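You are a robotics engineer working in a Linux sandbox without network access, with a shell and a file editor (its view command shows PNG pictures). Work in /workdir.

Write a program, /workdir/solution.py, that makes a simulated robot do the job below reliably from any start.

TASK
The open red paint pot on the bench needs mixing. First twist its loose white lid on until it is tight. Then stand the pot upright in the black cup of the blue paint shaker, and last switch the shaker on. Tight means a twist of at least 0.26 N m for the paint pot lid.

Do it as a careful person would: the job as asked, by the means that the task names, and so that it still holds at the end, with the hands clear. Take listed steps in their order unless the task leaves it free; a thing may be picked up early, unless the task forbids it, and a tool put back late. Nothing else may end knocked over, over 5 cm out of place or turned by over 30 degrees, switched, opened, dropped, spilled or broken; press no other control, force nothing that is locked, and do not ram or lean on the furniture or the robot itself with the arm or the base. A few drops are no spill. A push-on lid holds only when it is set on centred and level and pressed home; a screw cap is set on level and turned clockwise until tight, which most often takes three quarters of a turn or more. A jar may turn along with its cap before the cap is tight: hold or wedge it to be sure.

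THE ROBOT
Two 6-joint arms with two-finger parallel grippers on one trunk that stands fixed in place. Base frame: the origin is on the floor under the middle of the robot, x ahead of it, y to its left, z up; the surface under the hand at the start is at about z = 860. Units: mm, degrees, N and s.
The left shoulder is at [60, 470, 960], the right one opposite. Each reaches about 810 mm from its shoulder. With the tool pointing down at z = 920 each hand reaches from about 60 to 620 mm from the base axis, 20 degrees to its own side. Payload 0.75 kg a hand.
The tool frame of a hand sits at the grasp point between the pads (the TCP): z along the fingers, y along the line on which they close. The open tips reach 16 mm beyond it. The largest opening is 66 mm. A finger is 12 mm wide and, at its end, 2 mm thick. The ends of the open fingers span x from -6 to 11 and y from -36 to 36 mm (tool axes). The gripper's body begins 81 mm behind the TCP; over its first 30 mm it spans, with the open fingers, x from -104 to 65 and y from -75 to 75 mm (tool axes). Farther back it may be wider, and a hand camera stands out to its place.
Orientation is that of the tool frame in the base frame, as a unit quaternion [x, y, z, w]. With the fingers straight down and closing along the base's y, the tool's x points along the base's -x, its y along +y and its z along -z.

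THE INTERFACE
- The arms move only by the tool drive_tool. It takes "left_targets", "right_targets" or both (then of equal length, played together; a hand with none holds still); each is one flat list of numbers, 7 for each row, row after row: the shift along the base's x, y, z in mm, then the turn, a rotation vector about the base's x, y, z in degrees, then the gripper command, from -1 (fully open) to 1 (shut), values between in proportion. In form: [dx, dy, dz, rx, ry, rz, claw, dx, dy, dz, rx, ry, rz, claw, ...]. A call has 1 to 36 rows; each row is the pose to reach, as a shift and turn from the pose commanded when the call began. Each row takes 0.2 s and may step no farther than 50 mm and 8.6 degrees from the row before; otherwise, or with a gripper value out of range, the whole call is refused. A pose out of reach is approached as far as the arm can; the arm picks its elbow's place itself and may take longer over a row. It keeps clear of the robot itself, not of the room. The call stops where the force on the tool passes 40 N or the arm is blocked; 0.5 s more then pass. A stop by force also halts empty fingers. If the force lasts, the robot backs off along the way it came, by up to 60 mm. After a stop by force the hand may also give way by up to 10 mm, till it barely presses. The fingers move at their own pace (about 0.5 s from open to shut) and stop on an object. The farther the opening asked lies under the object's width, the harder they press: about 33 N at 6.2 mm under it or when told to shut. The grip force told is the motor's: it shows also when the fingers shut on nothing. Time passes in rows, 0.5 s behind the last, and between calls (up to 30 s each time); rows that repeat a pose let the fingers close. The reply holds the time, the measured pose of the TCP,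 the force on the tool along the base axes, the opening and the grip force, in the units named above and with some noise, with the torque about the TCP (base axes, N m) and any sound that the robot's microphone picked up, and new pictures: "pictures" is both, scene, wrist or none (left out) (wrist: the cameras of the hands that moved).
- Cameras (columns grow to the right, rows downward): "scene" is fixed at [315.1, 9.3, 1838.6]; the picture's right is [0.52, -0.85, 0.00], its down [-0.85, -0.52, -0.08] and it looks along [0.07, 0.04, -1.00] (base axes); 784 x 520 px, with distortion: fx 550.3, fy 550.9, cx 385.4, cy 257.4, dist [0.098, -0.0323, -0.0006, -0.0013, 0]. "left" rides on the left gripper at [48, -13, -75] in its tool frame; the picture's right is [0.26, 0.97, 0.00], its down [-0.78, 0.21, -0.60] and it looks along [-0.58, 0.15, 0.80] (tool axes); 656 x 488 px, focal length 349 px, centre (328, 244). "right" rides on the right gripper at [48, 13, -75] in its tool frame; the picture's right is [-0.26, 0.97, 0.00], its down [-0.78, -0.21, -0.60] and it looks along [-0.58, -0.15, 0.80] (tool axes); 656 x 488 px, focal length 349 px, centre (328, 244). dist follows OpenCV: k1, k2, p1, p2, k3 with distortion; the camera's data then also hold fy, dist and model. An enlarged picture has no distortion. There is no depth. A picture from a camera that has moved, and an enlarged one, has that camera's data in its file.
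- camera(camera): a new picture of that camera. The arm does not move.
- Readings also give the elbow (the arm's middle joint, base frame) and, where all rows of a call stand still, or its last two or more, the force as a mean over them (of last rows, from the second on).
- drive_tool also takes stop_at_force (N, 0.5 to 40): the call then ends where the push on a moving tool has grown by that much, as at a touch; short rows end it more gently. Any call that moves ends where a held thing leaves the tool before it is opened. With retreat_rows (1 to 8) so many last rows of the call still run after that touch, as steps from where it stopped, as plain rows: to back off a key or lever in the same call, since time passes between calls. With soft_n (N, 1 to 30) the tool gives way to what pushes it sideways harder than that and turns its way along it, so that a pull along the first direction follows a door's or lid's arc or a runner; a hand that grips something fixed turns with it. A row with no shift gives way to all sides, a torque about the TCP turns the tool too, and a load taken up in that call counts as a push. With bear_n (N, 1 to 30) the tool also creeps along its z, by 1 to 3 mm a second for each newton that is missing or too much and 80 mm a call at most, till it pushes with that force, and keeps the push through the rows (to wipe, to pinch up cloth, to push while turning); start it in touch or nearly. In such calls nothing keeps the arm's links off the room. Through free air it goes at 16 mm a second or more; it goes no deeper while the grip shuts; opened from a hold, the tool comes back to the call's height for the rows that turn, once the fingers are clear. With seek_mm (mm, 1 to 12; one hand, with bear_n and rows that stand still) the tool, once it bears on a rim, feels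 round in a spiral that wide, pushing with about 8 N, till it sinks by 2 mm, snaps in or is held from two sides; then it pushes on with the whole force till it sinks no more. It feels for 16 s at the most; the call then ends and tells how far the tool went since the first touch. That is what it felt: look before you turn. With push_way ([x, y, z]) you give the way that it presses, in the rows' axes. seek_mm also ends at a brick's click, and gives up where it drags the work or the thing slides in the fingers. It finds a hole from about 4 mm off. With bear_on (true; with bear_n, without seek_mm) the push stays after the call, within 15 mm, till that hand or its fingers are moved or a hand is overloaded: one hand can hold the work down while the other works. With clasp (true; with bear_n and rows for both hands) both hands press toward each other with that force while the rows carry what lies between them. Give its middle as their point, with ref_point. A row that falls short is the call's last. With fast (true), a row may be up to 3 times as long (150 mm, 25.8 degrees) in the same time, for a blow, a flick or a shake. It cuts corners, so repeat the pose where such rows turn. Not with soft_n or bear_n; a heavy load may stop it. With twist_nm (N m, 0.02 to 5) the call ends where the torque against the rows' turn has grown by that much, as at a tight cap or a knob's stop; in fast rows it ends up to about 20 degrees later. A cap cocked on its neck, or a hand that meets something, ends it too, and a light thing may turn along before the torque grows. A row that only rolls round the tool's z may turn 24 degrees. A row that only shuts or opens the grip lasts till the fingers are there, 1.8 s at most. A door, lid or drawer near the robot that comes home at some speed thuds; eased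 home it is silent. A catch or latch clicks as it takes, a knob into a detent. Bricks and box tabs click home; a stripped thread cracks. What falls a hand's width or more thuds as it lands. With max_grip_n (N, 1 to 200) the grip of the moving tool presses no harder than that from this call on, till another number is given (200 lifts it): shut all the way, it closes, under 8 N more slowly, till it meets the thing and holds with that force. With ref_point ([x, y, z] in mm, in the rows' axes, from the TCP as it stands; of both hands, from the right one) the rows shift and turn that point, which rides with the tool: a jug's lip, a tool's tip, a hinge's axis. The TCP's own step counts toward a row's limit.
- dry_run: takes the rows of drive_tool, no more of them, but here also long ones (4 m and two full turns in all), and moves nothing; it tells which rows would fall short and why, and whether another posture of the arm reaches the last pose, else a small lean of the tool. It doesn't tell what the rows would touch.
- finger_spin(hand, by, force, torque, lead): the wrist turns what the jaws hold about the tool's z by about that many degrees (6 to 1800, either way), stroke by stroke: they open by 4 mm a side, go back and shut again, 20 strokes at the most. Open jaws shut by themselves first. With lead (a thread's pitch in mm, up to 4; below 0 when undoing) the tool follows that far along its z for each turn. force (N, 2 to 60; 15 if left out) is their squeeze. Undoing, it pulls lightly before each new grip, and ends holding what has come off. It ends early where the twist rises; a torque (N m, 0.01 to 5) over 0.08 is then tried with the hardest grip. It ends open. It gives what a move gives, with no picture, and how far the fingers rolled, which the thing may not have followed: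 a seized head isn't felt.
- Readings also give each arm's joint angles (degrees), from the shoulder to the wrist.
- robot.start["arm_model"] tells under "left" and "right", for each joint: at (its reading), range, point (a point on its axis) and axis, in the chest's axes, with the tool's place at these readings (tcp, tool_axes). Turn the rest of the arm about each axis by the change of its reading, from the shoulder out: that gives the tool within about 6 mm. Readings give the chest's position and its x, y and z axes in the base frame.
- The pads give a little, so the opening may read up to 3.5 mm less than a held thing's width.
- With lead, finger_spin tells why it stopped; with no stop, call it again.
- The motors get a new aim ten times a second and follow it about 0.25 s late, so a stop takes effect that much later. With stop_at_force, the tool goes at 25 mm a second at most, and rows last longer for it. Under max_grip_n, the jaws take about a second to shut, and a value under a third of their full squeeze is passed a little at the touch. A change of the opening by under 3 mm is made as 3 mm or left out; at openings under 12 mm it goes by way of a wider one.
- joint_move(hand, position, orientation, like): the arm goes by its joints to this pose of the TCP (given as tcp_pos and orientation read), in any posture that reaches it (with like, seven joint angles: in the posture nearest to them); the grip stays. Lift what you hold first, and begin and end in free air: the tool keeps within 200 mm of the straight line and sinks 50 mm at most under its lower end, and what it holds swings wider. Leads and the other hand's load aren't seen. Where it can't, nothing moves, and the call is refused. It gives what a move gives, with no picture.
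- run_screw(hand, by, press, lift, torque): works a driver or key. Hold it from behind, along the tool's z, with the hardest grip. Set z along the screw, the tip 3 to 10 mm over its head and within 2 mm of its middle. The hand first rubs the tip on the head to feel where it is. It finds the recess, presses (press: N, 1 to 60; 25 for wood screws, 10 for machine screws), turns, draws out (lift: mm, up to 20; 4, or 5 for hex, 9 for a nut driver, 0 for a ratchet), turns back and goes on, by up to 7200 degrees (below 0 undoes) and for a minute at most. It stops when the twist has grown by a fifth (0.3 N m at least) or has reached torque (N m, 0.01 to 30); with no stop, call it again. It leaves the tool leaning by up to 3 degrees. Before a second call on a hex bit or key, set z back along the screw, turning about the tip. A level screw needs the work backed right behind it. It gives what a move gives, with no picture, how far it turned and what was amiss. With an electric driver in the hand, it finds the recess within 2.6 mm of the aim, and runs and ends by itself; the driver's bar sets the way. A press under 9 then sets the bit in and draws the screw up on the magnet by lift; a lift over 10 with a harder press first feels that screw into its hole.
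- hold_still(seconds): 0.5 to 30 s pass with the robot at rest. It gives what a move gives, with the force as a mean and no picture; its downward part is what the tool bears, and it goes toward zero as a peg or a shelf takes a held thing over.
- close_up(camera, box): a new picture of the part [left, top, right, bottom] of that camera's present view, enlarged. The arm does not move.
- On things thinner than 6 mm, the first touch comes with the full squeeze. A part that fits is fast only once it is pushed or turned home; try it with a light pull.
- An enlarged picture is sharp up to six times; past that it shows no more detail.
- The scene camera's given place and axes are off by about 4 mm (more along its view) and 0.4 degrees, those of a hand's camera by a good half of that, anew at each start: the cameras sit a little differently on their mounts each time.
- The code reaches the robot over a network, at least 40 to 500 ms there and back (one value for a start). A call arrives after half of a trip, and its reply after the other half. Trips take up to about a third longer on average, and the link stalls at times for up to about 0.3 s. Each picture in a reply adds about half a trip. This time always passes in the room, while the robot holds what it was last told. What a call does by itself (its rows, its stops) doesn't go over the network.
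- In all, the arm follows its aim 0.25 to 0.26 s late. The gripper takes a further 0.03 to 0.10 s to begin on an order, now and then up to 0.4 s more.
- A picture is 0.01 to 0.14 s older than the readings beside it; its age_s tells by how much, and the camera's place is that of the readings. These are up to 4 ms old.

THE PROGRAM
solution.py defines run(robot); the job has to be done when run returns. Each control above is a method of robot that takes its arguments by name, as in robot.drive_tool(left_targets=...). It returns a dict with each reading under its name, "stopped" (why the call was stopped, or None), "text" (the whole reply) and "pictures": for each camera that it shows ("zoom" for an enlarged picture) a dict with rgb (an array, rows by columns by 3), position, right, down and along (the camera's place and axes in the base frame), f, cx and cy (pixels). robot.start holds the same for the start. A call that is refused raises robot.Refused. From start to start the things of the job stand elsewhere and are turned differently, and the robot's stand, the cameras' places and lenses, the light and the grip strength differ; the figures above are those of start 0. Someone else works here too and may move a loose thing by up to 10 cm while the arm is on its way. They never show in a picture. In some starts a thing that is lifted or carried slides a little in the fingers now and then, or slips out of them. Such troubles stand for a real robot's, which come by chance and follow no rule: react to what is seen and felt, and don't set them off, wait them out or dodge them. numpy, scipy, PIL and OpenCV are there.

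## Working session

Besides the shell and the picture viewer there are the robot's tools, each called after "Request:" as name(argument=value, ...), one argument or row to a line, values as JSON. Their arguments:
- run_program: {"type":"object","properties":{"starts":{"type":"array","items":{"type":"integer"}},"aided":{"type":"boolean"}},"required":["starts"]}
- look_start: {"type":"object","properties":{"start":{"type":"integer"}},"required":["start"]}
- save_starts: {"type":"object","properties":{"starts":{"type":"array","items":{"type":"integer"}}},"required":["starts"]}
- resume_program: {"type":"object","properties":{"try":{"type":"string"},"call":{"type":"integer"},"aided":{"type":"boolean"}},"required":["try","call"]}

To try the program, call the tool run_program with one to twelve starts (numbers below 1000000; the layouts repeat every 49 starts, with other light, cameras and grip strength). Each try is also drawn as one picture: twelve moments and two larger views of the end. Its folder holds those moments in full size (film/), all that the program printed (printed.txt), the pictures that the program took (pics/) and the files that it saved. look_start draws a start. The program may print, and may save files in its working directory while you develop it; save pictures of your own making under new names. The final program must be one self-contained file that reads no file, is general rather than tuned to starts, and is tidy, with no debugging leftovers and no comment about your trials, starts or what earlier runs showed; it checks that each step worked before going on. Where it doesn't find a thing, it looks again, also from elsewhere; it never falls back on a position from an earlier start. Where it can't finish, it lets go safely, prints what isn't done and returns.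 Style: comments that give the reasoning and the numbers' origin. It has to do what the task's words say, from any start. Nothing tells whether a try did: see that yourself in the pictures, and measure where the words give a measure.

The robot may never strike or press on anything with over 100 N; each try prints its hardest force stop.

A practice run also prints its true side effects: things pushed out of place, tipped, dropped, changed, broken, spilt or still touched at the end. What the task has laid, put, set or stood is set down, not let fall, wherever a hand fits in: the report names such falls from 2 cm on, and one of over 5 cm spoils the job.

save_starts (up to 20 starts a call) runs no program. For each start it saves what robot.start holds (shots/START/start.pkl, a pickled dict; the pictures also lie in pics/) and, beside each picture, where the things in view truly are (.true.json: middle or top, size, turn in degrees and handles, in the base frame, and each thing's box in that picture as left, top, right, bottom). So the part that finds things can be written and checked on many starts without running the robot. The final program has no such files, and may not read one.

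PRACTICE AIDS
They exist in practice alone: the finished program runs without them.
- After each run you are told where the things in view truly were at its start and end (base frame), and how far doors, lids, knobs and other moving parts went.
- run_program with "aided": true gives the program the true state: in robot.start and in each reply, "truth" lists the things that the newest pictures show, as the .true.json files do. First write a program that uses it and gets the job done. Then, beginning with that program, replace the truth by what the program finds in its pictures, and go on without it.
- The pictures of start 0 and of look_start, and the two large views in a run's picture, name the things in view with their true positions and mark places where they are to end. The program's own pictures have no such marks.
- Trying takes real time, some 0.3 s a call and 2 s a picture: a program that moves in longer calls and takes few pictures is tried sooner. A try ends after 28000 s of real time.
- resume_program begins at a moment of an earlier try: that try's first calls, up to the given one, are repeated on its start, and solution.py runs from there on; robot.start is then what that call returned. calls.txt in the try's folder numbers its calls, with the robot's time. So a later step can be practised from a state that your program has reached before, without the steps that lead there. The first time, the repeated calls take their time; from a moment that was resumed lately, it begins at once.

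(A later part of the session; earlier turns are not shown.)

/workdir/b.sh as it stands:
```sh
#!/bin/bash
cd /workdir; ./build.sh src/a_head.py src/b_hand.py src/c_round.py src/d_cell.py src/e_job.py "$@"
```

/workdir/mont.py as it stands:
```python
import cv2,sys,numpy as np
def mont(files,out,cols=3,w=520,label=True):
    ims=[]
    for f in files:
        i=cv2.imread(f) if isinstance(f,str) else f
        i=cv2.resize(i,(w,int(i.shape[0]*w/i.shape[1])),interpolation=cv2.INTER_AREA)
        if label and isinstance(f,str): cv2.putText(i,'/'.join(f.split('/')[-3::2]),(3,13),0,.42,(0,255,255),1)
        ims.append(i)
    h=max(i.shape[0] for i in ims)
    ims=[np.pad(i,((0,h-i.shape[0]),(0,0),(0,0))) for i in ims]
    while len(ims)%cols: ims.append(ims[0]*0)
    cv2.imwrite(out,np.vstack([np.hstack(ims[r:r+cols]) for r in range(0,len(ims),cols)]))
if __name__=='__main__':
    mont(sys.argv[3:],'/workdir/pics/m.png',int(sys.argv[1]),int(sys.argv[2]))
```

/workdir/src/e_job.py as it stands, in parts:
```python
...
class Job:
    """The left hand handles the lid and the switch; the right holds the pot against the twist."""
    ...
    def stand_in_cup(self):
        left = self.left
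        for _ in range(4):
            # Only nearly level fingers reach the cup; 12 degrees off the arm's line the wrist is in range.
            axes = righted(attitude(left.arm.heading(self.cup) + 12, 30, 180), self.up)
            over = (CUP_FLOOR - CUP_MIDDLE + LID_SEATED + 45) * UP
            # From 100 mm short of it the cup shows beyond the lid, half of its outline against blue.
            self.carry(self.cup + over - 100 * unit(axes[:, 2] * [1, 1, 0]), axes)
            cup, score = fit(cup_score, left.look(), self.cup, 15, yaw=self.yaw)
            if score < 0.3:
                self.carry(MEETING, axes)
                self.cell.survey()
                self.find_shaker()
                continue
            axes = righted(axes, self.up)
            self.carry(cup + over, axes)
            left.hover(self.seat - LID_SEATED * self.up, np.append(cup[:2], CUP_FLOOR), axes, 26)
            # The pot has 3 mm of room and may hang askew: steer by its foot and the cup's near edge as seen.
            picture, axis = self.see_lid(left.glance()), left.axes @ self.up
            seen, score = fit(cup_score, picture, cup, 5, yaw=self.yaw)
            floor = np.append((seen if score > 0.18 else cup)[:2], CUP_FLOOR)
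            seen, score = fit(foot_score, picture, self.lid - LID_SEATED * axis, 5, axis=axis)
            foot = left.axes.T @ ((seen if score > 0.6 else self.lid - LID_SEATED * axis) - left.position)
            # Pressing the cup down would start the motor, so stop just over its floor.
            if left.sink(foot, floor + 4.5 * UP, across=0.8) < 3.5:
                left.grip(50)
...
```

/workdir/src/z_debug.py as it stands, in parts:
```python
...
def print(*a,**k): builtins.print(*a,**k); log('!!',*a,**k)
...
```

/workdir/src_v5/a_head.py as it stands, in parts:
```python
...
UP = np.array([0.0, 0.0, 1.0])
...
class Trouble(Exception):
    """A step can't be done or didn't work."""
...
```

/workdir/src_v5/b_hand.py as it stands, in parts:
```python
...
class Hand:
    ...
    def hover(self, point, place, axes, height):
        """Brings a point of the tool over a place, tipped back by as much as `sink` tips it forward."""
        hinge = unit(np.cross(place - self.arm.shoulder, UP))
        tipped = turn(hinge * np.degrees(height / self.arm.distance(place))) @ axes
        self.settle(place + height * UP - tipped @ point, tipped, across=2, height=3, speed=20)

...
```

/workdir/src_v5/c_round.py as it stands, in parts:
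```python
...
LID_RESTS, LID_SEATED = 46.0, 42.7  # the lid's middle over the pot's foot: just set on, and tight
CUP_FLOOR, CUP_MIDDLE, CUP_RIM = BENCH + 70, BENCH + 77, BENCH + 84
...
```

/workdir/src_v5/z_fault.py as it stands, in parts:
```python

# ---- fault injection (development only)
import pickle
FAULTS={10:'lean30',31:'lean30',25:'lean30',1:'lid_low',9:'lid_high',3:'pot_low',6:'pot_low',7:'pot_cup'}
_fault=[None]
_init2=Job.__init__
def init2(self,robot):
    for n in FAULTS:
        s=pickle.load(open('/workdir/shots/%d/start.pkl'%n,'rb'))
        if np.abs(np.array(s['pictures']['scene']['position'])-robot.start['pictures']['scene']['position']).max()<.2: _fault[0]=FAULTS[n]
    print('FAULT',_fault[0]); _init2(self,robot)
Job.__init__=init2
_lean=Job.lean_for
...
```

```bash
cd /workdir && cp -r src src_v6 && sed -n 174,204p runs/066_start15/calls.txt | tr '\n' ';'; cat > solution.py <<'E'
def run(robot):
    s = robot.start
    print(s["left_tcp_pos"], s["left_contact_force"], s["left_width"])
    r = robot.camera(camera="left")
    print([(t["name"], t.get("centre", t.get("top")), t.get("tilt"), t.get("now")) for t in r.get("truth", []) if ("paint pot" in t["name"] and t["centre"][2] > 930) or "cup" in t["name"]])
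E
python3 mont.py 2 656 $(ls runs/066_start15/pics/*_left.png | tail -4)
```

```text
174 273.1 s drive_tool;175 275.1 s drive_tool;176 278.0 s drive_tool;177 280.6 s drive_tool;178 280.8 s camera;179 283.6 s drive_tool;180 285.2 s drive_tool;181 286.6 s drive_tool;182 288.1 s drive_tool;183 288.2 s camera;184 289.8 s drive_tool;185 291.3 s drive_tool;186 292.7 s drive_tool;187 294.1 s drive_tool;188 295.5 s drive_tool;189 296.9 s drive_tool;190 298.4 s drive_tool;191 300.0 s drive_tool;192 301.4 s drive_tool;193 302.8 s drive_tool;194 304.2 s drive_tool;195 305.7 s drive_tool;196 307.1 s drive_tool;197 308.5 s drive_tool;198 310.1 s drive_tool;199 311.5 s drive_tool;200 312.5 s drive_tool;201 313.7 s drive_tool;202 315.8 s drive_tool;203 317.4 s drive_tool;204 319.7 s drive_tool;
```

Request:
resume_program(
  try="066_start15",
  call=195,
  aided=true,
)

```text
start 15: the program ran to its end; ended at 306 s after 1 calls; force stops 0; side effects: paint is still touched; paint/cap is still touched; paint does not stay where it was left; paint/cap does not stay where it was left; picture: runs/067_start15/film.png
truly, at the start (base frame, mm): paint pot middle [492.0, 209.0, 882.0], turned -177.0 degrees; paint shaker cup seat top [608.0, -20.0, 930.0], turned -90.0 degrees; paint shaker mode switch middle [530.0, -48.0, 887.0], turned to -0.0 degrees (shut 0.0, open 40.0); unpainted owl figure middle [380.0, 250.0, 894.0], turned -90.0 degrees; paint pot lid middle [415.0, -60.0, 903.0], turned -60.0 degrees; unpainted cat figure middle [350.0, -170.0, 892.0], turned -80.0 degrees; paint pot middle [415.0, -60.0, 882.0], turned -60.0 degrees; paint pot lid middle [450.0, 150.0, 866.0], turned 180.0 degrees; paint pot lid middle [480.0, 30.0, 903.0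], turned -85.0 degrees; plinth middle [370.0, 400.0, 871.0], turned -90.0 degrees; paint pot middle [480.0, 30.0, 882.0], turned -85.0 degrees; ultrasonic cleaner start key middle [546.0, 145.0, 902.0], slid to -0.0 (shut 0.0, open 3.0); bench drill feed lever middle [551.0, 414.0, 1182.0], turned to -0.0 degrees (shut 0.0, open 60.0); bench drill power switch middle [535.0, 470.0, 1094.0], turned to -0.0 degrees (shut 0.0, open 40.0); plinth middle [370.0, 480.0, 871.0], turned -90.0 degrees; paint shaker cup middle [608.0, -20.0, 933.0], slid to -0.0 (shut 0.0, open 4.0)
truly, at the end (base frame, mm): paint pot middle [608.0, -19.0, 968.0], turned -29.0 degrees; paint shaker cup seat top [608.0, -20.0, 930.0], turned -90.0 degrees; paint shaker mode switch middle [530.0, -48.0, 887.0], turned to -0.0 degrees (shut 0.0, open 40.0); paint pot lid middle [608.0, -19.0, 989.0], turned 92.0 degrees; paint shaker cup middle [608.0, -20.0, 933.0], slid to -0.0 (shut 0.0, open 4.0); paint shaker middle [600.0, -20.0, 890.0], turned -90.0 degrees; paint pot lid middle [480.0, 30.0, 903.0], turned -85.0 degrees; paint pot middle [480.0, 30.0, 882.0], turned -85.0 degrees; ultrasonic cleaner start key middle [546.0, 145.0, 902.0], slid to -0.0 (shut 0.0, open 3.0); paint pot lid middle [415.0, -60.0, 903.0], turned -60.0 degrees; paint shaker cord middle [768.0, -66.0, 873.0]; paint pot middle [415.0, -60.0, 882.0], turned -60.0 degrees; cleaner tank middle [665.0, 200.0, 955.0], turned 180.0 degrees; unpainted cat figure middle [350.0, -170.0, 892.0], turned -80.0 degrees; ultrasonic cleaner middle [650.0, 200.0, 895.0], turned -90.0 degrees; paint shaker plug middle [853.0, -90.0, 955.0], turned -90.0 degrees
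truly, parts that move: paint shaker mode switch turns from 0 (shut) to 40 (open) degrees: -0 at the start, -0 to -0 on the way, -0 at the end; ultrasonic cleaner start key slides from 0 (shut) to 3 (open) mm: -0 at the start, -0 to -0 on the way, -0 at the end; bench drill feed lever turns from 0 (shut) to 60 (open) degrees: -0 at the start, -0 to -0 on the way, -0 at the end; bench drill power switch turns from 0 (shut) to 40 (open) degrees: -0 at the start, -0 to -0 on the way, -0 at the end; paint shaker cup slides from 0 (shut) to 4 (open) mm: -0 at the start, -0 to 2.2 on the way, -0 at the end; bench drill quill slides from 0 (shut) to 56 (open) mm: 0 at the start, 0 to 0 on the way, 0 at the end; bench drill chuck turns from 0 (shut) to 360 (open) degrees: -0 at the start, -0 to -0 on the way, -0 at the end; spray booth turntable turns from 0 (shut) to 360 (open) degrees: 0 at the start, 0 to 0 on the way, 0 at the end
[598.0, -19.3, 993.7] [-0.8, 0.9, 1.9] 28.6
[('paint pot', [608.0, -19.0, 968.0], 2, None), ('paint shaker cup seat', [608.0, -20.0, 930.0], None, None), ('paint pot lid', [608.0, -19.0, 989.0], 2, None), ('paint shaker cup', [608.0, -20.0, 933.0], None, -0.0)]
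```

Request:
resume_program(
  try="066_start15",
  call=184,
  aided=true,
)

```text
start 15: the program ran to its end; ended at 290 s after 1 calls; force stops 0; side effects: paint is still touched; paint/cap is still touched; picture: runs/068_start15/film.png
truly, at the start (base frame, mm): paint pot middle [492.0, 209.0, 882.0], turned -177.0 degrees; paint shaker cup seat top [608.0, -20.0, 930.0], turned -90.0 degrees; paint shaker mode switch middle [530.0, -48.0, 887.0], turned to -0.0 degrees (shut 0.0, open 40.0); unpainted owl figure middle [380.0, 250.0, 894.0], turned -90.0 degrees; paint pot lid middle [415.0, -60.0, 903.0], turned -60.0 degrees; unpainted cat figure middle [350.0, -170.0, 892.0], turned -80.0 degrees; paint pot middle [415.0, -60.0, 882.0], turned -60.0 degrees; paint pot lid middle [450.0, 150.0, 866.0], turned 180.0 degrees; paint pot lid middle [480.0, 30.0, 903.0], turned -85.0 degrees; plinth middle [370.0, 400.0, 871.0], turned -90.0 degrees; paint pot middle [480.0, 30.0, 882.0], turned -85.0 degrees; ultrasonic cleaner start key middle [546.0, 145.0, 902.0], slid to -0.0 (shut 0.0, open 3.0); bench drill feed lever middle [551.0, 414.0, 1182.0], turned to -0.0 degrees (shut 0.0, open 60.0); bench drill power switch middle [535.0, 470.0, 1094.0], turned to -0.0 degrees (shut 0.0, open 40.0); plinth middle [370.0, 480.0, 871.0], turned -90.0 degrees; paint shaker cup middle [608.0, -20.0, 933.0], slid to -0.0 (shut 0.0, open 4.0)
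truly, at the end (base frame, mm): paint pot middle [608.0, -19.0, 972.0], turned -29.0 degrees; paint shaker mode switch middle [530.0, -48.0, 887.0], turned to -0.0 degrees (shut 0.0, open 40.0); paint pot lid middle [608.0, -18.0, 993.0], turned 92.0 degrees; paint shaker cup middle [608.0, -20.0, 933.0], slid to -0.0 (shut 0.0, open 4.0); paint shaker middle [600.0, -20.0, 890.0], turned -90.0 degrees; paint pot lid middle [480.0, 30.0, 903.0], turned -85.0 degrees; paint pot middle [480.0, 30.0, 882.0], turned -85.0 degrees; ultrasonic cleaner start key middle [546.0, 145.0, 902.0], slid to -0.0 (shut 0.0, open 3.0); paint pot lid middle [415.0, -60.0, 903.0], turned -60.0 degrees; paint shaker cord middle [768.0, -66.0, 873.0]; paint pot middle [415.0, -60.0, 882.0], turned -60.0 degrees; cleaner tank middle [665.0, 200.0, 955.0], turned 180.0 degrees; unpainted cat figure middle [350.0, -170.0, 892.0], turned -80.0 degrees; ultrasonic cleaner middle [650.0, 200.0, 895.0], turned -90.0 degrees; paint shaker plug middle [853.0, -90.0, 955.0], turned -90.0 degrees; ultrasonic cleaner plug middle [853.0, 130.0, 955.0], turned -90.0 degrees
truly, parts that move: paint shaker mode switch turns from 0 (shut) to 40 (open) degrees: -0 at the start, -0 to -0 on the way, -0 at the end; ultrasonic cleaner start key slides from 0 (shut) to 3 (open) mm: -0 at the start, -0 to -0 on the way, -0 at the end; bench drill feed lever turns from 0 (shut) to 60 (open) degrees: -0 at the start, -0 to -0 on the way, -0 at the end; bench drill power switch turns from 0 (shut) to 40 (open) degrees: -0 at the start, -0 to -0 on the way, -0 at the end; paint shaker cup slides from 0 (shut) to 4 (open) mm: -0 at the start, -0 to 2.2 on the way, -0 at the end; bench drill quill slides from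 0 (shut) to 56 (open) mm: 0 at the start, 0 to 0 on the way, 0 at the end; bench drill chuck turns from 0 (shut) to 360 (open) degrees: -0 at the start, -0 to -0 on the way, -0 at the end; spray booth turntable turns from 0 (shut) to 360 (open) degrees: 0 at the start, 0 to 0 on the way, 0 at the end
[597.6, -18.4, 997.5] [-11.7, 13.6, -1.0] 28.7
[('paint pot', [608.0, -19.0, 972.0], 2, None), ('paint shaker cup seat', [608.0, -20.0, 930.0], None, None), ('paint pot lid', [608.0, -18.0, 993.0], 2, None), ('paint shaker cup', [608.0, -20.0, 933.0], None, -0.0)]
```

Request:
resume_program(
  try="066_start15",
  call=180,
  aided=true,
)

```text
start 15: the program ran to its end; ended at 285 s after 1 calls; force stops 0; side effects: paint is still touched; paint/cap is still touched; picture: runs/069_start15/film.png
truly, at the start (base frame, mm): paint pot middle [492.0, 209.0, 882.0], turned -177.0 degrees; paint shaker cup seat top [608.0, -20.0, 930.0], turned -90.0 degrees; paint shaker mode switch middle [530.0, -48.0, 887.0], turned to -0.0 degrees (shut 0.0, open 40.0); unpainted owl figure middle [380.0, 250.0, 894.0], turned -90.0 degrees; paint pot lid middle [415.0, -60.0, 903.0], turned -60.0 degrees; unpainted cat figure middle [350.0, -170.0, 892.0], turned -80.0 degrees; paint pot middle [415.0, -60.0, 882.0], turned -60.0 degrees; paint pot lid middle [450.0, 150.0, 866.0], turned 180.0 degrees; paint pot lid middle [480.0, 30.0, 903.0], turned -85.0 degrees; plinth middle [370.0, 400.0, 871.0], turned -90.0 degrees; paint pot middle [480.0, 30.0, 882.0], turned -85.0 degrees; ultrasonic cleaner start key middle [546.0, 145.0, 902.0], slid to -0.0 (shut 0.0, open 3.0); bench drill feed lever middle [551.0, 414.0, 1182.0], turned to -0.0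 degrees (shut 0.0, open 60.0); bench drill power switch middle [535.0, 470.0, 1094.0], turned to -0.0 degrees (shut 0.0, open 40.0); plinth middle [370.0, 480.0, 871.0], turned -90.0 degrees; paint shaker cup middle [608.0, -20.0, 933.0], slid to -0.0 (shut 0.0, open 4.0)
truly, at the end (base frame, mm): paint pot middle [610.0, -22.0, 963.0], turned -29.0 degrees; paint shaker cup seat top [608.0, -20.0, 928.0], turned -90.0 degrees; paint shaker mode switch middle [530.0, -48.0, 887.0], turned to -0.0 degrees (shut 0.0, open 40.0); paint pot lid middle [610.0, -22.0, 984.0], turned 92.0 degrees; paint shaker cup middle [608.0, -20.0, 931.0], slid to 2.2 (shut 0.0, open 4.0); paint shaker middle [600.0, -20.0, 890.0], turned -90.0 degrees; paint pot lid middle [480.0, 30.0, 903.0], turned -85.0 degrees; paint pot middle [480.0, 30.0, 882.0], turned -85.0 degrees; ultrasonic cleaner start key middle [546.0, 145.0, 902.0], slid to -0.0 (shut 0.0, open 3.0); paint shaker cord middle [768.0, -66.0, 873.0]; paint pot lid middle [415.0, -60.0, 903.0], turned -60.0 degrees; paint pot middle [415.0, -60.0, 882.0], turned -60.0 degrees; cleaner tank middle [665.0, 200.0, 955.0], turned 180.0 degrees; unpainted cat figure middle [350.0, -170.0, 892.0], turned -80.0 degrees; ultrasonic cleaner middle [650.0, 200.0, 895.0], turned -90.0 degrees; paint shaker plug middle [853.0, -90.0, 955.0], turned -90.0 degrees
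truly, parts that move: paint shaker mode switch turns from 0 (shut) to 40 (open) degrees: -0 at the start, -0 to -0 on the way, -0 at the end; ultrasonic cleaner start key slides from 0 (shut) to 3 (open) mm: -0 at the start, -0 to -0 on the way, -0 at the end; bench drill feed lever turns from 0 (shut) to 60 (open) degrees: -0 at the start, -0 to -0 on the way, -0 at the end; bench drill power switch turns from 0 (shut) to 40 (open) degrees: -0 at the start, -0 to -0 on the way, -0 at the end; paint shaker cup slides from 0 (shut) to 4 (open) mm: -0 at the start, -0 to 2.2 on the way, 2.2 at the end; bench drill quill slides from 0 (shut) to 56 (open) mm: 0 at the start, 0 to 0 on the way, 0 at the end; bench drill chuck turns from 0 (shut) to 360 (open) degrees: -0 at the start, -0 to -0 on the way, -0 at the end; spray booth turntable turns from 0 (shut) to 360 (open) degrees: 0 at the start, 0 to 0 on the way, 0 at the end
[599.5, -22.3, 989.1] [2.7, -2.7, -1.0] 28.7
[('paint pot', [610.0, -22.0, 963.0], 2, None), ('paint shaker cup seat', [608.0, -20.0, 928.0], None, None), ('paint pot lid', [610.0, -22.0, 984.0], 2, None), ('paint shaker cup', [608.0, -20.0, 931.0], None, 2.2)]
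```

Request:
resume_program(
  try="066_start15",
  call=179,
  aided=true,
)

```text
start 15: the program ran to its end; ended at 284 s after 1 calls; force stops 0; side effects: paint is still touched; paint/cap is still touched; paint/cap does not stay where it was left; paint does not stay where it was left; picture: runs/070_start15/film.png
truly, at the start (base frame, mm): paint pot middle [492.0, 209.0, 882.0], turned -177.0 degrees; paint shaker cup seat top [608.0, -20.0, 930.0], turned -90.0 degrees; paint shaker mode switch middle [530.0, -48.0, 887.0], turned to -0.0 degrees (shut 0.0, open 40.0); unpainted owl figure middle [380.0, 250.0, 894.0], turned -90.0 degrees; paint pot lid middle [415.0, -60.0, 903.0], turned -60.0 degrees; unpainted cat figure middle [350.0, -170.0, 892.0], turned -80.0 degrees; paint pot middle [415.0, -60.0, 882.0], turned -60.0 degrees; paint pot lid middle [450.0, 150.0, 866.0], turned 180.0 degrees; paint pot lid middle [480.0, 30.0, 903.0], turned -85.0 degrees; plinth middle [370.0, 400.0, 871.0], turned -90.0 degrees; paint pot middle [480.0, 30.0, 882.0], turned -85.0 degrees; ultrasonic cleaner start key middle [546.0, 145.0, 902.0], slid to -0.0 (shut 0.0, open 3.0); bench drill feed lever middle [551.0, 414.0, 1182.0], turned to -0.0 degrees (shut 0.0, open 60.0); bench drill power switch middle [535.0, 470.0, 1094.0], turned to -0.0 degrees (shut 0.0, open 40.0); plinth middle [370.0, 480.0, 871.0], turned -90.0 degrees; paint shaker cup middle [608.0, -20.0, 933.0], slid to -0.0 (shut 0.0, open 4.0)
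truly, at the end (base frame, mm): paint pot middle [610.0, -25.0, 997.0], turned -30.0 degrees; paint shaker cup seat top [608.0, -20.0, 930.0], turned -90.0 degrees; paint shaker mode switch middle [530.0, -48.0, 887.0], turned to -0.0 degrees (shut 0.0, open 40.0); paint pot lid middle [610.0, -25.0, 1018.0], turned 91.0 degrees; paint shaker cup middle [608.0, -20.0, 933.0], slid to -0.0 (shut 0.0, open 4.0); paint shaker middle [600.0, -20.0, 890.0], turned -90.0 degrees; paint pot lid middle [480.0, 30.0, 903.0], turned -85.0 degrees; paint pot middle [480.0, 30.0, 882.0], turned -85.0 degrees; ultrasonic cleaner start key middle [546.0, 145.0, 902.0], slid to -0.0 (shut 0.0, open 3.0); paint pot lid middle [415.0, -60.0, 903.0], turned -60.0 degrees; paint shaker cord middle [768.0, -66.0, 873.0]; unpainted cat figure middle [350.0, -170.0, 892.0], turned -80.0 degrees; paint pot middle [415.0, -60.0, 882.0], turned -60.0 degrees; cleaner tank middle [665.0, 200.0, 955.0], turned 180.0 degrees; paint shaker plug middle [853.0, -90.0, 955.0], turned -90.0 degrees; ultrasonic cleaner middle [650.0, 200.0, 895.0], turned -90.0 degrees
truly, parts that move: paint shaker mode switch turns from 0 (shut) to 40 (open) degrees: -0 at the start, -0 to -0 on the way, -0 at the end; ultrasonic cleaner start key slides from 0 (shut) to 3 (open) mm: -0 at the start, -0 to -0 on the way, -0 at the end; bench drill feed lever turns from 0 (shut) to 60 (open) degrees: -0 at the start, -0 to -0 on the way, -0 at the end; bench drill power switch turns from 0 (shut) to 40 (open) degrees: -0 at the start, -0 to -0 on the way, -0 at the end; paint shaker cup slides from 0 (shut) to 4 (open) mm: -0 at the start, -0 to -0 on the way, -0 at the end; bench drill quill slides from 0 (shut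) to 56 (open) mm: 0 at the start, 0 to 0 on the way, 0 at the end; bench drill chuck turns from 0 (shut) to 360 (open) degrees: -0 at the start, -0 to -0 on the way, -0 at the end; spray booth turntable turns from 0 (shut) to 360 (open) degrees: 0 at the start, 0 to 0 on the way, 0 at the end
[600.1, -24.4, 1023.2] [-23.6, 26.1, -1.4] 28.7
[('paint pot', [610.0, -25.0, 997.0], 1, None), ('paint shaker cup seat', [608.0, -20.0, 930.0], None, None), ('paint pot lid', [610.0, -25.0, 1018.0], 1, None), ('paint shaker cup', [608.0, -20.0, 933.0], None, -0.0)]
```

```bash
cd /workdir && python3 - <<'E'
def sub(f,a,b):
    s=open(f).read(); assert s.count(a)==1,(f,a,s.count(a)); open(f,'w').write(s.replace(a,b))
J='src/e_job.py'
sub(J,"over = (CUP_FLOOR - CUP_MIDDLE + LID_SEATED + 45) * UP","over = (CUP_FLOOR - CUP_MIDDLE + LID_SEATED + 48) * UP")
sub(J,'''            left.hover(self.seat - LID_SEATED * self.up, np.append(cup[:2], CUP_FLOOR), axes, 26)
''','''            # The stretched arm's slack can drop it 15 mm too far, so stay 20 mm over the rim.
            left.hover(self.seat - LID_SEATED * self.up, np.append(cup[:2], CUP_FLOOR), axes, CUP_RIM - CUP_FLOOR + 20)
''')
open('src/z_fault2.py','w').write('''

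# ---- fault injection (development only)
_count=[0]
_regrip=Job.regrip
def regrip(self,*a,**k):
    _count[0]+=1
    if _count[0]==2: raise Trouble('injected regrip failure')
    _regrip(self,*a,**k)
Job.regrip=regrip
''')
E
./b.sh src/z_debug.py src/z_fault2.py && awk 'length>120' src/[a-e]_*.py
```

```text
(no output)
```

Request:
run_program(
  starts=[527,3,25,39,12,46],
)

```text
start 527: the program ran to its end; ended at 488 s after 339 calls; force stops 0; side effects: none; picture: runs/071_start527/film.png
truly, at the start (base frame, mm): paint pot middle [371.0, 106.0, 882.0], turned -94.0 degrees; paint shaker cup seat top [608.0, 80.0, 930.0], turned -90.0 degrees; paint shaker mode switch middle [530.0, 52.0, 887.0], turned to -0.0 degrees (shut 0.0, open 40.0); unpainted owl figure middle [380.0, 350.0, 894.0], turned -90.0 degrees; paint pot lid middle [480.0, 130.0, 903.0], turned -85.0 degrees; paint pot lid middle [415.0, 40.0, 903.0], turned -60.0 degrees; sponge middle [350.0, -530.0, 876.0]; paint pot lid middle [450.0, 250.0, 866.0], turned 180.0 degrees; spray booth fan switch middle [435.0, -445.0, 896.0], turned to -0.0 degrees (shut 0.0, open 40.0); paint pot middle [480.0, 130.0, 882.0], turned -85.0 degrees; paint pot middle [415.0, 40.0, 882.0], turned -60.0 degrees; ultrasonic cleaner start key middle [546.0, 245.0, 902.0], slid to -0.0 (shut 0.0, open 3.0); unpainted cat figure middle [350.0, -70.0, 892.0], turned -80.0 degrees; paint shaker cup middle [608.0, 80.0, 933.0], slid to -0.0 (shut 0.0, open 4.0); sanding block middle [540.0, -580.0, 874.0], turned -10.0 degrees; paint shaker middle [600.0, 80.0, 890.0], turned -90.0 degrees
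truly, at the end (base frame, mm): paint pot middle [608.0, 78.0, 952.0], turned 38.0 degrees; paint shaker cup seat top [608.0, 77.0, 930.0], turned -90.0 degrees; paint shaker mode switch middle [530.0, 51.0, 899.0], turned to 39.9 degrees (shut 0.0, open 40.0); unpainted cat figure middle [350.0, -70.0, 892.0], turned -80.0 degrees; bench drill feed lever middle [551.0, 514.0, 1182.0], turned to -0.0 degrees (shut 0.0, open 60.0); bench drill power switch middle [535.0, 570.0, 1094.0], turned to -0.0 degrees (shut 0.0, open 40.0); unpainted owl figure middle [380.0, 350.0, 894.0], turned -90.0 degrees; plinth middle [370.0, 500.0, 871.0], turned -90.0 degrees; paint pot lid middle [415.0, 40.0, 903.0], turned -60.0 degrees; plinth middle [370.0, 580.0, 871.0], turned -90.0 degrees; paint pot middle [415.0, 40.0, 882.0], turned -60.0 degrees; spray booth fan switch middle [435.0, -445.0, 896.0], turned to -0.0 degrees (shut 0.0, open 40.0); bench drill quill middle [580.0, 570.0, 1027.0], slid to 0.0 (shut 0.0, open 56.0); bench drill chuck middle [580.0, 570.0, 992.0], turned to -0.0 degrees (shut 0.0, open 360.0); filament spool middle [380.0, 735.0, 883.0], turned -40.0 degrees; sponge middle [350.0, -530.0, 876.0]
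truly, parts that move: paint shaker mode switch turns from 0 (shut) to 40 (open) degrees: -0 at the start, -0 to 40 on the way, 39.9 at the end; spray booth fan switch turns from 0 (shut) to 40 (open) degrees: -0 at the start, -0 to -0 on the way, -0 at the end; ultrasonic cleaner start key slides from 0 (shut) to 3 (open) mm: -0 at the start, -0 to -0 on the way, -0 at the end; paint shaker cup slides from 0 (shut) to 4 (open) mm: -0 at the start, -0 to 0.1 on the way, 0.1 at the end; bench drill quill slides from 0 (shut) to 56 (open) mm: 0 at the start, 0 to 0 on the way, 0 at the end; bench drill chuck turns from 0 (shut) to 360 (open) degrees: -0 at the start, -0 to -0 on the way, -0 at the end; bench drill bit slides from 0 (shut) to 14 (open) mm: -0 at the start, -0 to -0 on the way, -0 at the end; spray booth turntable turns from 0 (shut) to 360 (open) degrees: 0 at the start, 0 to 0 on the way, 0 at the end
Trouble: injected regrip failure.
The lid holds against a twist of 0.39 N m.
Done: the lid is tight, the pot stands in the cup and the shaker runs.

start 3: the program ran to its end; ended at 462 s after 341 calls; force stops 0; side effects: none; picture: runs/071_start3/film.png
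truly, at the start (base frame, mm): paint pot middle [412.0, 218.0, 882.0], turned -71.0 degrees; paint shaker cup seat top [658.0, 80.0, 930.0], turned -90.0 degrees; paint shaker mode switch middle [580.0, 52.0, 887.0], turned to -0.0 degrees (shut 0.0, open 40.0); unpainted cat figure middle [400.0, -70.0, 892.0], turned -80.0 degrees; paint pot lid middle [415.0, 107.0, 903.0], turned -60.0 degrees; unpainted owl figure middle [430.0, 350.0, 894.0], turned -90.0 degrees; paint pot middle [415.0, 107.0, 882.0], turned -60.0 degrees; paint pot lid middle [480.0, 197.0, 903.0], turned -85.0 degrees; paint pot middle [480.0, 197.0, 882.0], turned -85.0 degrees; paint pot lid middle [500.0, 250.0, 866.0], turned 180.0 degrees; plinth middle [420.0, 500.0, 871.0], turned -90.0 degrees; ultrasonic cleaner start key middle [596.0, 245.0, 902.0], slid to -0.0 (shut 0.0, open 3.0); plinth middle [420.0, 580.0, 871.0], turned -90.0 degrees; paint shaker cup middle [658.0, 80.0, 933.0], slid to -0.0 (shut 0.0, open 4.0); paint shaker middle [650.0, 80.0, 890.0], turned -90.0 degrees
truly, at the end (base frame, mm): paint pot middle [656.0, 79.0, 952.0], turned 68.0 degrees; paint shaker cup seat top [658.0, 77.0, 930.0], turned -90.0 degrees; paint shaker mode switch middle [579.0, 52.0, 899.0], turned to 39.9 degrees (shut 0.0, open 40.0); unpainted cat figure middle [400.0, -70.0, 892.0], turned -80.0 degrees; unpainted owl figure middle [430.0, 350.0, 894.0], turned -90.0 degrees; plinth middle [420.0, 500.0, 871.0], turned -90.0 degrees; bench drill power switch middle [585.0, 570.0, 1094.0], turned to -0.0 degrees (shut 0.0, open 40.0); plinth middle [420.0, 580.0, 871.0], turned -90.0 degrees; paint pot lid middle [415.0, 107.0, 903.0], turned -60.0 degrees; spray booth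 turntable middle [610.0, -261.0, 880.0], turned to 0.0 degrees (shut 0.0, open 360.0); paint pot middle [415.0, 107.0, 882.0], turned -60.0 degrees; bench drill quill middle [630.0, 570.0, 1027.0], slid to 0.0 (shut 0.0, open 56.0); bench drill chuck middle [630.0, 570.0, 992.0], turned to -0.0 degrees (shut 0.0, open 360.0); filament spool middle [430.0, 735.0, 883.0], turned -40.0 degrees
truly, parts that move: paint shaker mode switch turns from 0 (shut) to 40 (open) degrees: -0 at the start, -0 to 40 on the way, 39.9 at the end; ultrasonic cleaner start key slides from 0 (shut) to 3 (open) mm: -0 at the start, -0 to -0 on the way, -0 at the end; paint shaker cup slides from 0 (shut) to 4 (open) mm: -0 at the start, -0 to -0 on the way, -0 at the end; spray booth turntable turns from 0 (shut) to 360 (open) degrees: 0 at the start, 0 to 0 on the way, 0 at the end; paint shaker shaft slides from -3 (shut) to 3 (open) mm: 0 at the start, -2.9 to 3 on the way, -1.9 at the end; figure bench second top drawer slides from 0 (shut) to 400 (open) mm: 0 at the start, 0 to 0 on the way, 0 at the end; bench drill quill slides from 0 (shut) to 56 (open) mm: 0 at the start, 0 to 0 on the way, 0 at the end; bench drill chuck turns from 0 (shut) to 360 (open) degrees: -0 at the start, -0 to -0 on the way, -0 at the end
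Trouble: injected regrip failure.
The lid holds against a twist of 0.37 N m.
Done: the lid is tight, the pot stands in the cup and the shaker runs.

start 25: the program ran to its end; ended at 509 s after 334 calls; force stops 0; side effects: none; picture: runs/071_start25/film.png
truly, at the start (base frame, mm): paint pot middle [503.0, 133.0, 882.0], turned -18.0 degrees; paint shaker cup seat top [658.0, 30.0, 930.0], turned -90.0 degrees; paint shaker mode switch middle [580.0, 2.0, 887.0], turned to -0.0 degrees (shut 0.0, open 40.0); paint pot lid middle [415.0, -58.0, 903.0], turned -60.0 degrees; unpainted cat figure middle [400.0, -120.0, 892.0], turned -80.0 degrees; paint pot middle [415.0, -58.0, 882.0], turned -60.0 degrees; unpainted owl figure middle [430.0, 300.0, 894.0], turned -90.0 degrees; paint pot lid middle [480.0, 32.0, 903.0], turned -85.0 degrees; paint pot lid middle [500.0, 200.0, 866.0], turned 180.0 degrees; paint pot middle [480.0, 32.0, 882.0], turned -85.0 degrees; ultrasonic cleaner start key middle [596.0, 195.0, 902.0], slid to -0.0 (shut 0.0, open 3.0); plinth middle [420.0, 450.0, 871.0], turned -90.0 degrees; bench drill feed lever middle [601.0, 464.0, 1182.0], turned to -0.0 degrees (shut 0.0, open 60.0); paint shaker cup middle [658.0, 30.0, 933.0], slid to -0.0 (shut 0.0, open 4.0); paint shaker middle [650.0, 30.0, 890.0], turned -90.0 degrees; plinth middle [420.0, 530.0, 871.0], turned -90.0 degrees
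truly, at the end (base frame, mm): paint pot middle [657.0, 28.0, 952.0], turned -22.0 degrees; paint shaker cup seat top [658.0, 30.0, 930.0], turned -90.0 degrees; paint shaker mode switch middle [580.0, 2.0, 899.0], turned to 39.8 degrees (shut 0.0, open 40.0); unpainted cat figure middle [400.0, -120.0, 892.0], turned -80.0 degrees; paint pot lid middle [415.0, -58.0, 903.0], turned -60.0 degrees; paint pot middle [415.0, -58.0, 882.0], turned -60.0 degrees; bench drill power switch middle [585.0, 520.0, 1094.0], turned to -0.0 degrees (shut 0.0, open 40.0); bench drill feed lever middle [601.0, 464.0, 1182.0], turned to -0.0 degrees (shut 0.0, open 60.0); plinth middle [420.0, 450.0, 871.0], turned -90.0 degrees; plinth middle [420.0, 530.0, 871.0], turned -90.0 degrees; paint pot lid middle [480.0, 32.0, 903.0], turned -85.0 degrees; unpainted owl figure middle [430.0, 300.0, 894.0], turned -90.0 degrees; paint pot middle [480.0, 32.0, 882.0], turned -85.0 degrees; filament spool middle [430.0, 685.0, 883.0], turned -40.0 degrees; bench drill quill middle [630.0, 520.0, 1027.0], slid to 0.0 (shut 0.0, open 56.0); spray booth fan switch middle [485.0, -495.0, 896.0], turned to -0.0 degrees (shut 0.0, open 40.0)
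truly, parts that move: paint shaker mode switch turns from 0 (shut) to 40 (open) degrees: -0 at the start, -0 to 39.8 on the way, 39.8 at the end; ultrasonic cleaner start key slides from 0 (shut) to 3 (open) mm: -0 at the start, -0 to -0 on the way, -0 at the end; bench drill feed lever turns from 0 (shut) to 60 (open) degrees: -0 at the start, -0 to -0 on the way, -0 at the end; paint shaker cup slides from 0 (shut) to 4 (open) mm: -0 at the start, -0 to 0.6 on the way, -0 at the end; spray booth fan switch turns from 0 (shut) to 40 (open) degrees: -0 at the start, -0 to -0 on the way, -0 at the end; bench drill quill slides from 0 (shut) to 56 (open) mm: 0 at the start, 0 to 0 on the way, 0 at the end; bench drill chuck turns from 0 (shut) to 360 (open) degrees: -0 at the start, -0 to -0 on the way, -0 at the end; spray booth turntable turns from 0 (shut) to 360 (open) degrees: 0 at the start, 0 to 0 on the way, 0 at the end
Trouble: injected regrip failure.
The lid holds against a twist of 0.37 N m.
Done: the lid is tight, the pot stands in the cup and the shaker runs.

start 39: the program ran to its end; ended at 467 s after 344 calls; force stops 0; side effects: none; picture: runs/071_start39/film.png
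truly, at the start (base frame, mm): paint pot middle [312.0, 68.0, 882.0], turned 25.0 degrees; paint shaker cup seat top [608.0, -20.0, 930.0], turned -90.0 degrees; paint shaker mode switch middle [530.0, -48.0, 887.0], turned to -0.0 degrees (shut 0.0, open 40.0); paint pot lid middle [365.0, -108.0, 903.0], turned -60.0 degrees; paint pot middle [365.0, -108.0, 882.0], turned -60.0 degrees; unpainted cat figure middle [350.0, -170.0, 892.0], turned -80.0 degrees; paint pot lid middle [430.0, -18.0, 903.0], turned -85.0 degrees; unpainted owl figure middle [380.0, 250.0, 894.0], turned -90.0 degrees; paint pot middle [430.0, -18.0, 882.0], turned -85.0 degrees; paint pot lid middle [450.0, 150.0, 866.0], turned 180.0 degrees; bench drill feed lever middle [551.0, 414.0, 1182.0], turned to -0.0 degrees (shut 0.0, open 60.0); plinth middle [370.0, 400.0, 871.0], turned -90.0 degrees; ultrasonic cleaner start key middle [546.0, 145.0, 902.0], slid to -0.0 (shut 0.0, open 3.0); bench drill power switch middle [535.0, 470.0, 1094.0], turned to -0.0 degrees (shut 0.0, open 40.0); paint shaker cup middle [608.0, -20.0, 933.0], slid to -0.0 (shut 0.0, open 4.0); paint shaker middle [600.0, -20.0, 890.0], turned -90.0 degrees
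truly, at the end (base frame, mm): paint pot middle [606.0, -21.0, 952.0], turned 173.0 degrees; paint shaker cup seat top [608.0, -23.0, 930.0], turned -90.0 degrees; paint shaker mode switch middle [529.0, -48.0, 899.0], turned to 39.9 degrees (shut 0.0, open 40.0); unpainted cat figure middle [350.0, -170.0, 892.0], turned -80.0 degrees; paint pot lid middle [365.0, -108.0, 903.0], turned -60.0 degrees; paint pot middle [365.0, -108.0, 882.0], turned -60.0 degrees; bench drill power switch middle [535.0, 470.0, 1094.0], turned to -0.0 degrees (shut 0.0, open 40.0); bench drill feed lever middle [551.0, 414.0, 1182.0], turned to -0.0 degrees (shut 0.0, open 60.0); paint pot lid middle [430.0, -18.0, 903.0], turned -85.0 degrees; paint pot middle [430.0, -18.0, 882.0], turned -85.0 degrees; plinth middle [370.0, 480.0, 871.0], turned -90.0 degrees; plinth middle [370.0, 400.0, 871.0], turned -90.0 degrees; filament spool middle [380.0, 635.0, 883.0], turned -40.0 degrees; bench drill quill middle [580.0, 470.0, 1027.0], slid to 0.0 (shut 0.0, open 56.0); bench drill chuck middle [580.0, 470.0, 992.0], turned to -0.0 degrees (shut 0.0, open 360.0); unpainted owl figure middle [380.0, 250.0, 894.0], turned -90.0 degrees
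truly, parts that move: paint shaker mode switch turns from 0 (shut) to 40 (open) degrees: -0 at the start, -0 to 40 on the way, 39.9 at the end; bench drill feed lever turns from 0 (shut) to 60 (open) degrees: -0 at the start, -0 to -0 on the way, -0 at the end; ultrasonic cleaner start key slides from 0 (shut) to 3 (open) mm: -0 at the start, -0 to -0 on the way, -0 at the end; bench drill power switch turns from 0 (shut) to 40 (open) degrees: -0 at the start, -0 to -0 on the way, -0 at the end; paint shaker cup slides from 0 (shut) to 4 (open) mm: -0 at the start, -0 to 0.1 on the way, 0 at the end; spray booth fan switch turns from 0 (shut) to 40 (open) degrees: -0 at the start, -0 to -0 on the way, -0 at the end; spray booth turntable turns from 0 (shut) to 360 (open) degrees: 0 at the start, 0 to 0 on the way, 0 at the end; paint shaker shaft slides from -3 (shut) to 3 (open) mm: 0 at the start, -2.8 to 3 on the way, -2.8 at the end
Trouble: injected regrip failure.
The lid holds against a twist of 0.36 N m.
Done: the lid is tight, the pot stands in the cup and the shaker runs.

start 12: the program ran to its end; ended at 600 s after 335 calls; force stops 0; side effects: none; picture: runs/071_start12/film.png
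truly, at the start (base frame, mm): paint pot middle [337.0, 170.0, 882.0], turned 90.0 degrees; paint shaker cup seat top [608.0, -20.0, 930.0], turned -90.0 degrees; paint shaker mode switch middle [530.0, -48.0, 887.0], turned to -0.0 degrees (shut 0.0, open 40.0); paint pot lid middle [336.0, -60.0, 903.0], turned -60.0 degrees; paint pot middle [336.0, -60.0, 882.0], turned -60.0 degrees; unpainted owl figure middle [380.0, 250.0, 894.0], turned -90.0 degrees; paint pot lid middle [401.0, 30.0, 903.0], turned -85.0 degrees; unpainted cat figure middle [350.0, -170.0, 892.0], turned -80.0 degrees; paint pot middle [401.0, 30.0, 882.0], turned -85.0 degrees; paint pot lid middle [450.0, 150.0, 866.0], turned 180.0 degrees; plinth middle [370.0, 400.0, 871.0], turned -90.0 degrees; ultrasonic cleaner start key middle [546.0, 145.0, 902.0], slid to -0.0 (shut 0.0, open 3.0); paint shaker cup middle [608.0, -20.0, 933.0], slid to -0.0 (shut 0.0, open 4.0); plinth middle [370.0, 480.0, 871.0], turned -90.0 degrees; paint shaker middle [600.0, -20.0, 890.0], turned -90.0 degrees; bench drill quill middle [580.0, 470.0, 1027.0], slid to 0.0 (shut 0.0, open 56.0)
truly, at the end (base frame, mm): paint pot middle [608.0, -24.0, 952.0], turned -98.0 degrees; paint shaker cup seat top [607.0, -21.0, 930.0], turned -91.0 degrees; paint shaker mode switch middle [528.0, -45.0, 899.0], turned to 39.9 degrees (shut 0.0, open 40.0); unpainted cat figure middle [350.0, -170.0, 892.0], turned -80.0 degrees; paint pot lid middle [336.0, -60.0, 903.0], turned -60.0 degrees; paint pot middle [336.0, -60.0, 882.0], turned -60.0 degrees; bench drill power switch middle [535.0, 470.0, 1094.0], turned to -0.0 degrees (shut 0.0, open 40.0); bench drill feed lever middle [551.0, 414.0, 1182.0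], turned to -0.0 degrees (shut 0.0, open 60.0); paint pot lid middle [401.0, 30.0, 903.0], turned -85.0 degrees; plinth middle [370.0, 480.0, 871.0], turned -90.0 degrees; plinth middle [370.0, 400.0, 871.0], turned -90.0 degrees; paint pot middle [401.0, 30.0, 882.0], turned -85.0 degrees; filament spool middle [380.0, 635.0, 883.0], turned -40.0 degrees; bench drill quill middle [580.0, 470.0, 1027.0], slid to 0.0 (shut 0.0, open 56.0); bench drill chuck middle [580.0, 470.0, 992.0], turned to -0.0 degrees (shut 0.0, open 360.0); unpainted owl figure middle [380.0, 250.0, 894.0], turned -90.0 degrees
truly, parts that move: paint shaker mode switch turns from 0 (shut) to 40 (open) degrees: -0 at the start, -0 to 40 on the way, 39.9 at the end; ultrasonic cleaner start key slides from 0 (shut) to 3 (open) mm: -0 at the start, -0 to -0 on the way, -0 at the end; paint shaker cup slides from 0 (shut) to 4 (open) mm: -0 at the start, -0 to 0.1 on the way, 0 at the end; bench drill quill slides from 0 (shut) to 56 (open) mm: 0 at the start, 0 to 0 on the way, 0 at the end; spray booth fan switch turns from 0 (shut) to 40 (open) degrees: -0 at the start, -0 to -0 on the way, -0 at the end; bench drill chuck turns from 0 (shut) to 360 (open) degrees: -0 at the start, -0 to -0 on the way, -0 at the end; bench drill bit slides from 0 (shut) to 14 (open) mm: -0 at the start, -0 to -0 on the way, -0 at the end; spray booth turntable turns from 0 (shut) to 360 (open) degrees: 0 at the start, 0 to 0 on the way, 0 at the end
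Trouble: injected regrip failure.
The lid holds against a twist of 0.38 N m.
Done: the lid is tight, the pot stands in the cup and the shaker runs.

start 46: the program ran to its end; ended at 603 s after 340 calls; force stops 0; side effects: none; picture: runs/071_start46/film.png
truly, at the start (base frame, mm): paint pot middle [429.0, 243.0, 882.0], turned -87.0 degrees; paint shaker cup seat top [658.0, 30.0, 930.0], turned -90.0 degrees; paint shaker mode switch middle [580.0, 2.0, 887.0], turned to -0.0 degrees (shut 0.0, open 40.0); unpainted cat figure middle [400.0, -120.0, 892.0], turned -80.0 degrees; paint pot lid middle [415.0, 49.0, 903.0], turned -60.0 degrees; paint pot middle [415.0, 49.0, 882.0], turned -60.0 degrees; unpainted owl figure middle [430.0, 300.0, 894.0], turned -90.0 degrees; paint pot lid middle [480.0, 139.0, 903.0], turned -85.0 degrees; plinth middle [420.0, 450.0, 871.0], turned -90.0 degrees; paint pot middle [480.0, 139.0, 882.0], turned -85.0 degrees; paint pot lid middle [500.0, 200.0, 866.0], turned 180.0 degrees; bench drill power switch middle [585.0, 520.0, 1094.0], turned to -0.0 degrees (shut 0.0, open 40.0); plinth middle [420.0, 530.0, 871.0], turned -90.0 degrees; ultrasonic cleaner start key middle [596.0, 195.0, 902.0], slid to -0.0 (shut 0.0, open 3.0); paint shaker cup middle [658.0, 30.0, 933.0], slid to -0.0 (shut 0.0, open 4.0); bench drill quill middle [630.0, 520.0, 1027.0], slid to 0.0 (shut 0.0, open 56.0)
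truly, at the end (base frame, mm): paint pot middle [658.0, 28.0, 952.0], turned 34.0 degrees; paint shaker cup seat top [658.0, 28.0, 930.0], turned -90.0 degrees; paint shaker mode switch middle [579.0, 2.0, 899.0], turned to 39.9 degrees (shut 0.0, open 40.0); unpainted cat figure middle [400.0, -120.0, 892.0], turned -80.0 degrees; bench drill power switch middle [585.0, 520.0, 1094.0], turned to -0.0 degrees (shut 0.0, open 40.0); paint pot lid middle [415.0, 49.0, 903.0], turned -60.0 degrees; bench drill feed lever middle [602.0, 464.0, 1182.0], turned to -0.0 degrees (shut 0.0, open 60.0); plinth middle [420.0, 450.0, 871.0], turned -90.0 degrees; paint pot middle [415.0, 49.0, 882.0], turned -60.0 degrees; plinth middle [420.0, 530.0, 871.0], turned -90.0 degrees; unpainted owl figure middle [430.0, 300.0, 894.0], turned -90.0 degrees; filament spool middle [430.0, 685.0, 883.0], turned -40.0 degrees; bench drill quill middle [630.0, 520.0, 1027.0], slid to 0.0 (shut 0.0, open 56.0); spray booth turntable middle [610.0, -311.0, 880.0], turned to 0.0 degrees (shut 0.0, open 360.0); spray booth fan switch middle [484.0, -495.0, 896.0], turned to -0.0 degrees (shut 0.0, open 40.0); bench drill chuck middle [630.0, 520.0, 992.0], turned to -0.0 degrees (shut 0.0, open 360.0)
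truly, parts that move: paint shaker mode switch turns from 0 (shut) to 40 (open) degrees: -0 at the start, -0 to 39.9 on the way, 39.9 at the end; bench drill power switch turns from 0 (shut) to 40 (open) degrees: -0 at the start, -0 to -0 on the way, -0 at the end; ultrasonic cleaner start key slides from 0 (shut) to 3 (open) mm: -0 at the start, -0 to -0 on the way, -0 at the end; paint shaker cup slides from 0 (shut) to 4 (open) mm: -0 at the start, -0 to -0 on the way, 0 at the end; bench drill quill slides from 0 (shut) to 56 (open) mm: 0 at the start, 0 to 0 on the way, 0 at the end; spray booth fan switch turns from 0 (shut) to 40 (open) degrees: -0 at the start, -0 to -0 on the way, -0 at the end; bench drill chuck turns from 0 (shut) to 360 (open) degrees: -0 at the start, -0 to -0 on the way, -0 at the end; bench drill bit slides from 0 (shut) to 14 (open) mm: -0 at the start, -0 to -0 on the way, -0 at the end
Trouble: injected regrip failure.
The lid holds against a twist of 0.37 N m.
Done: the lid is tight, the pot stands in the cup and the shaker runs.
```

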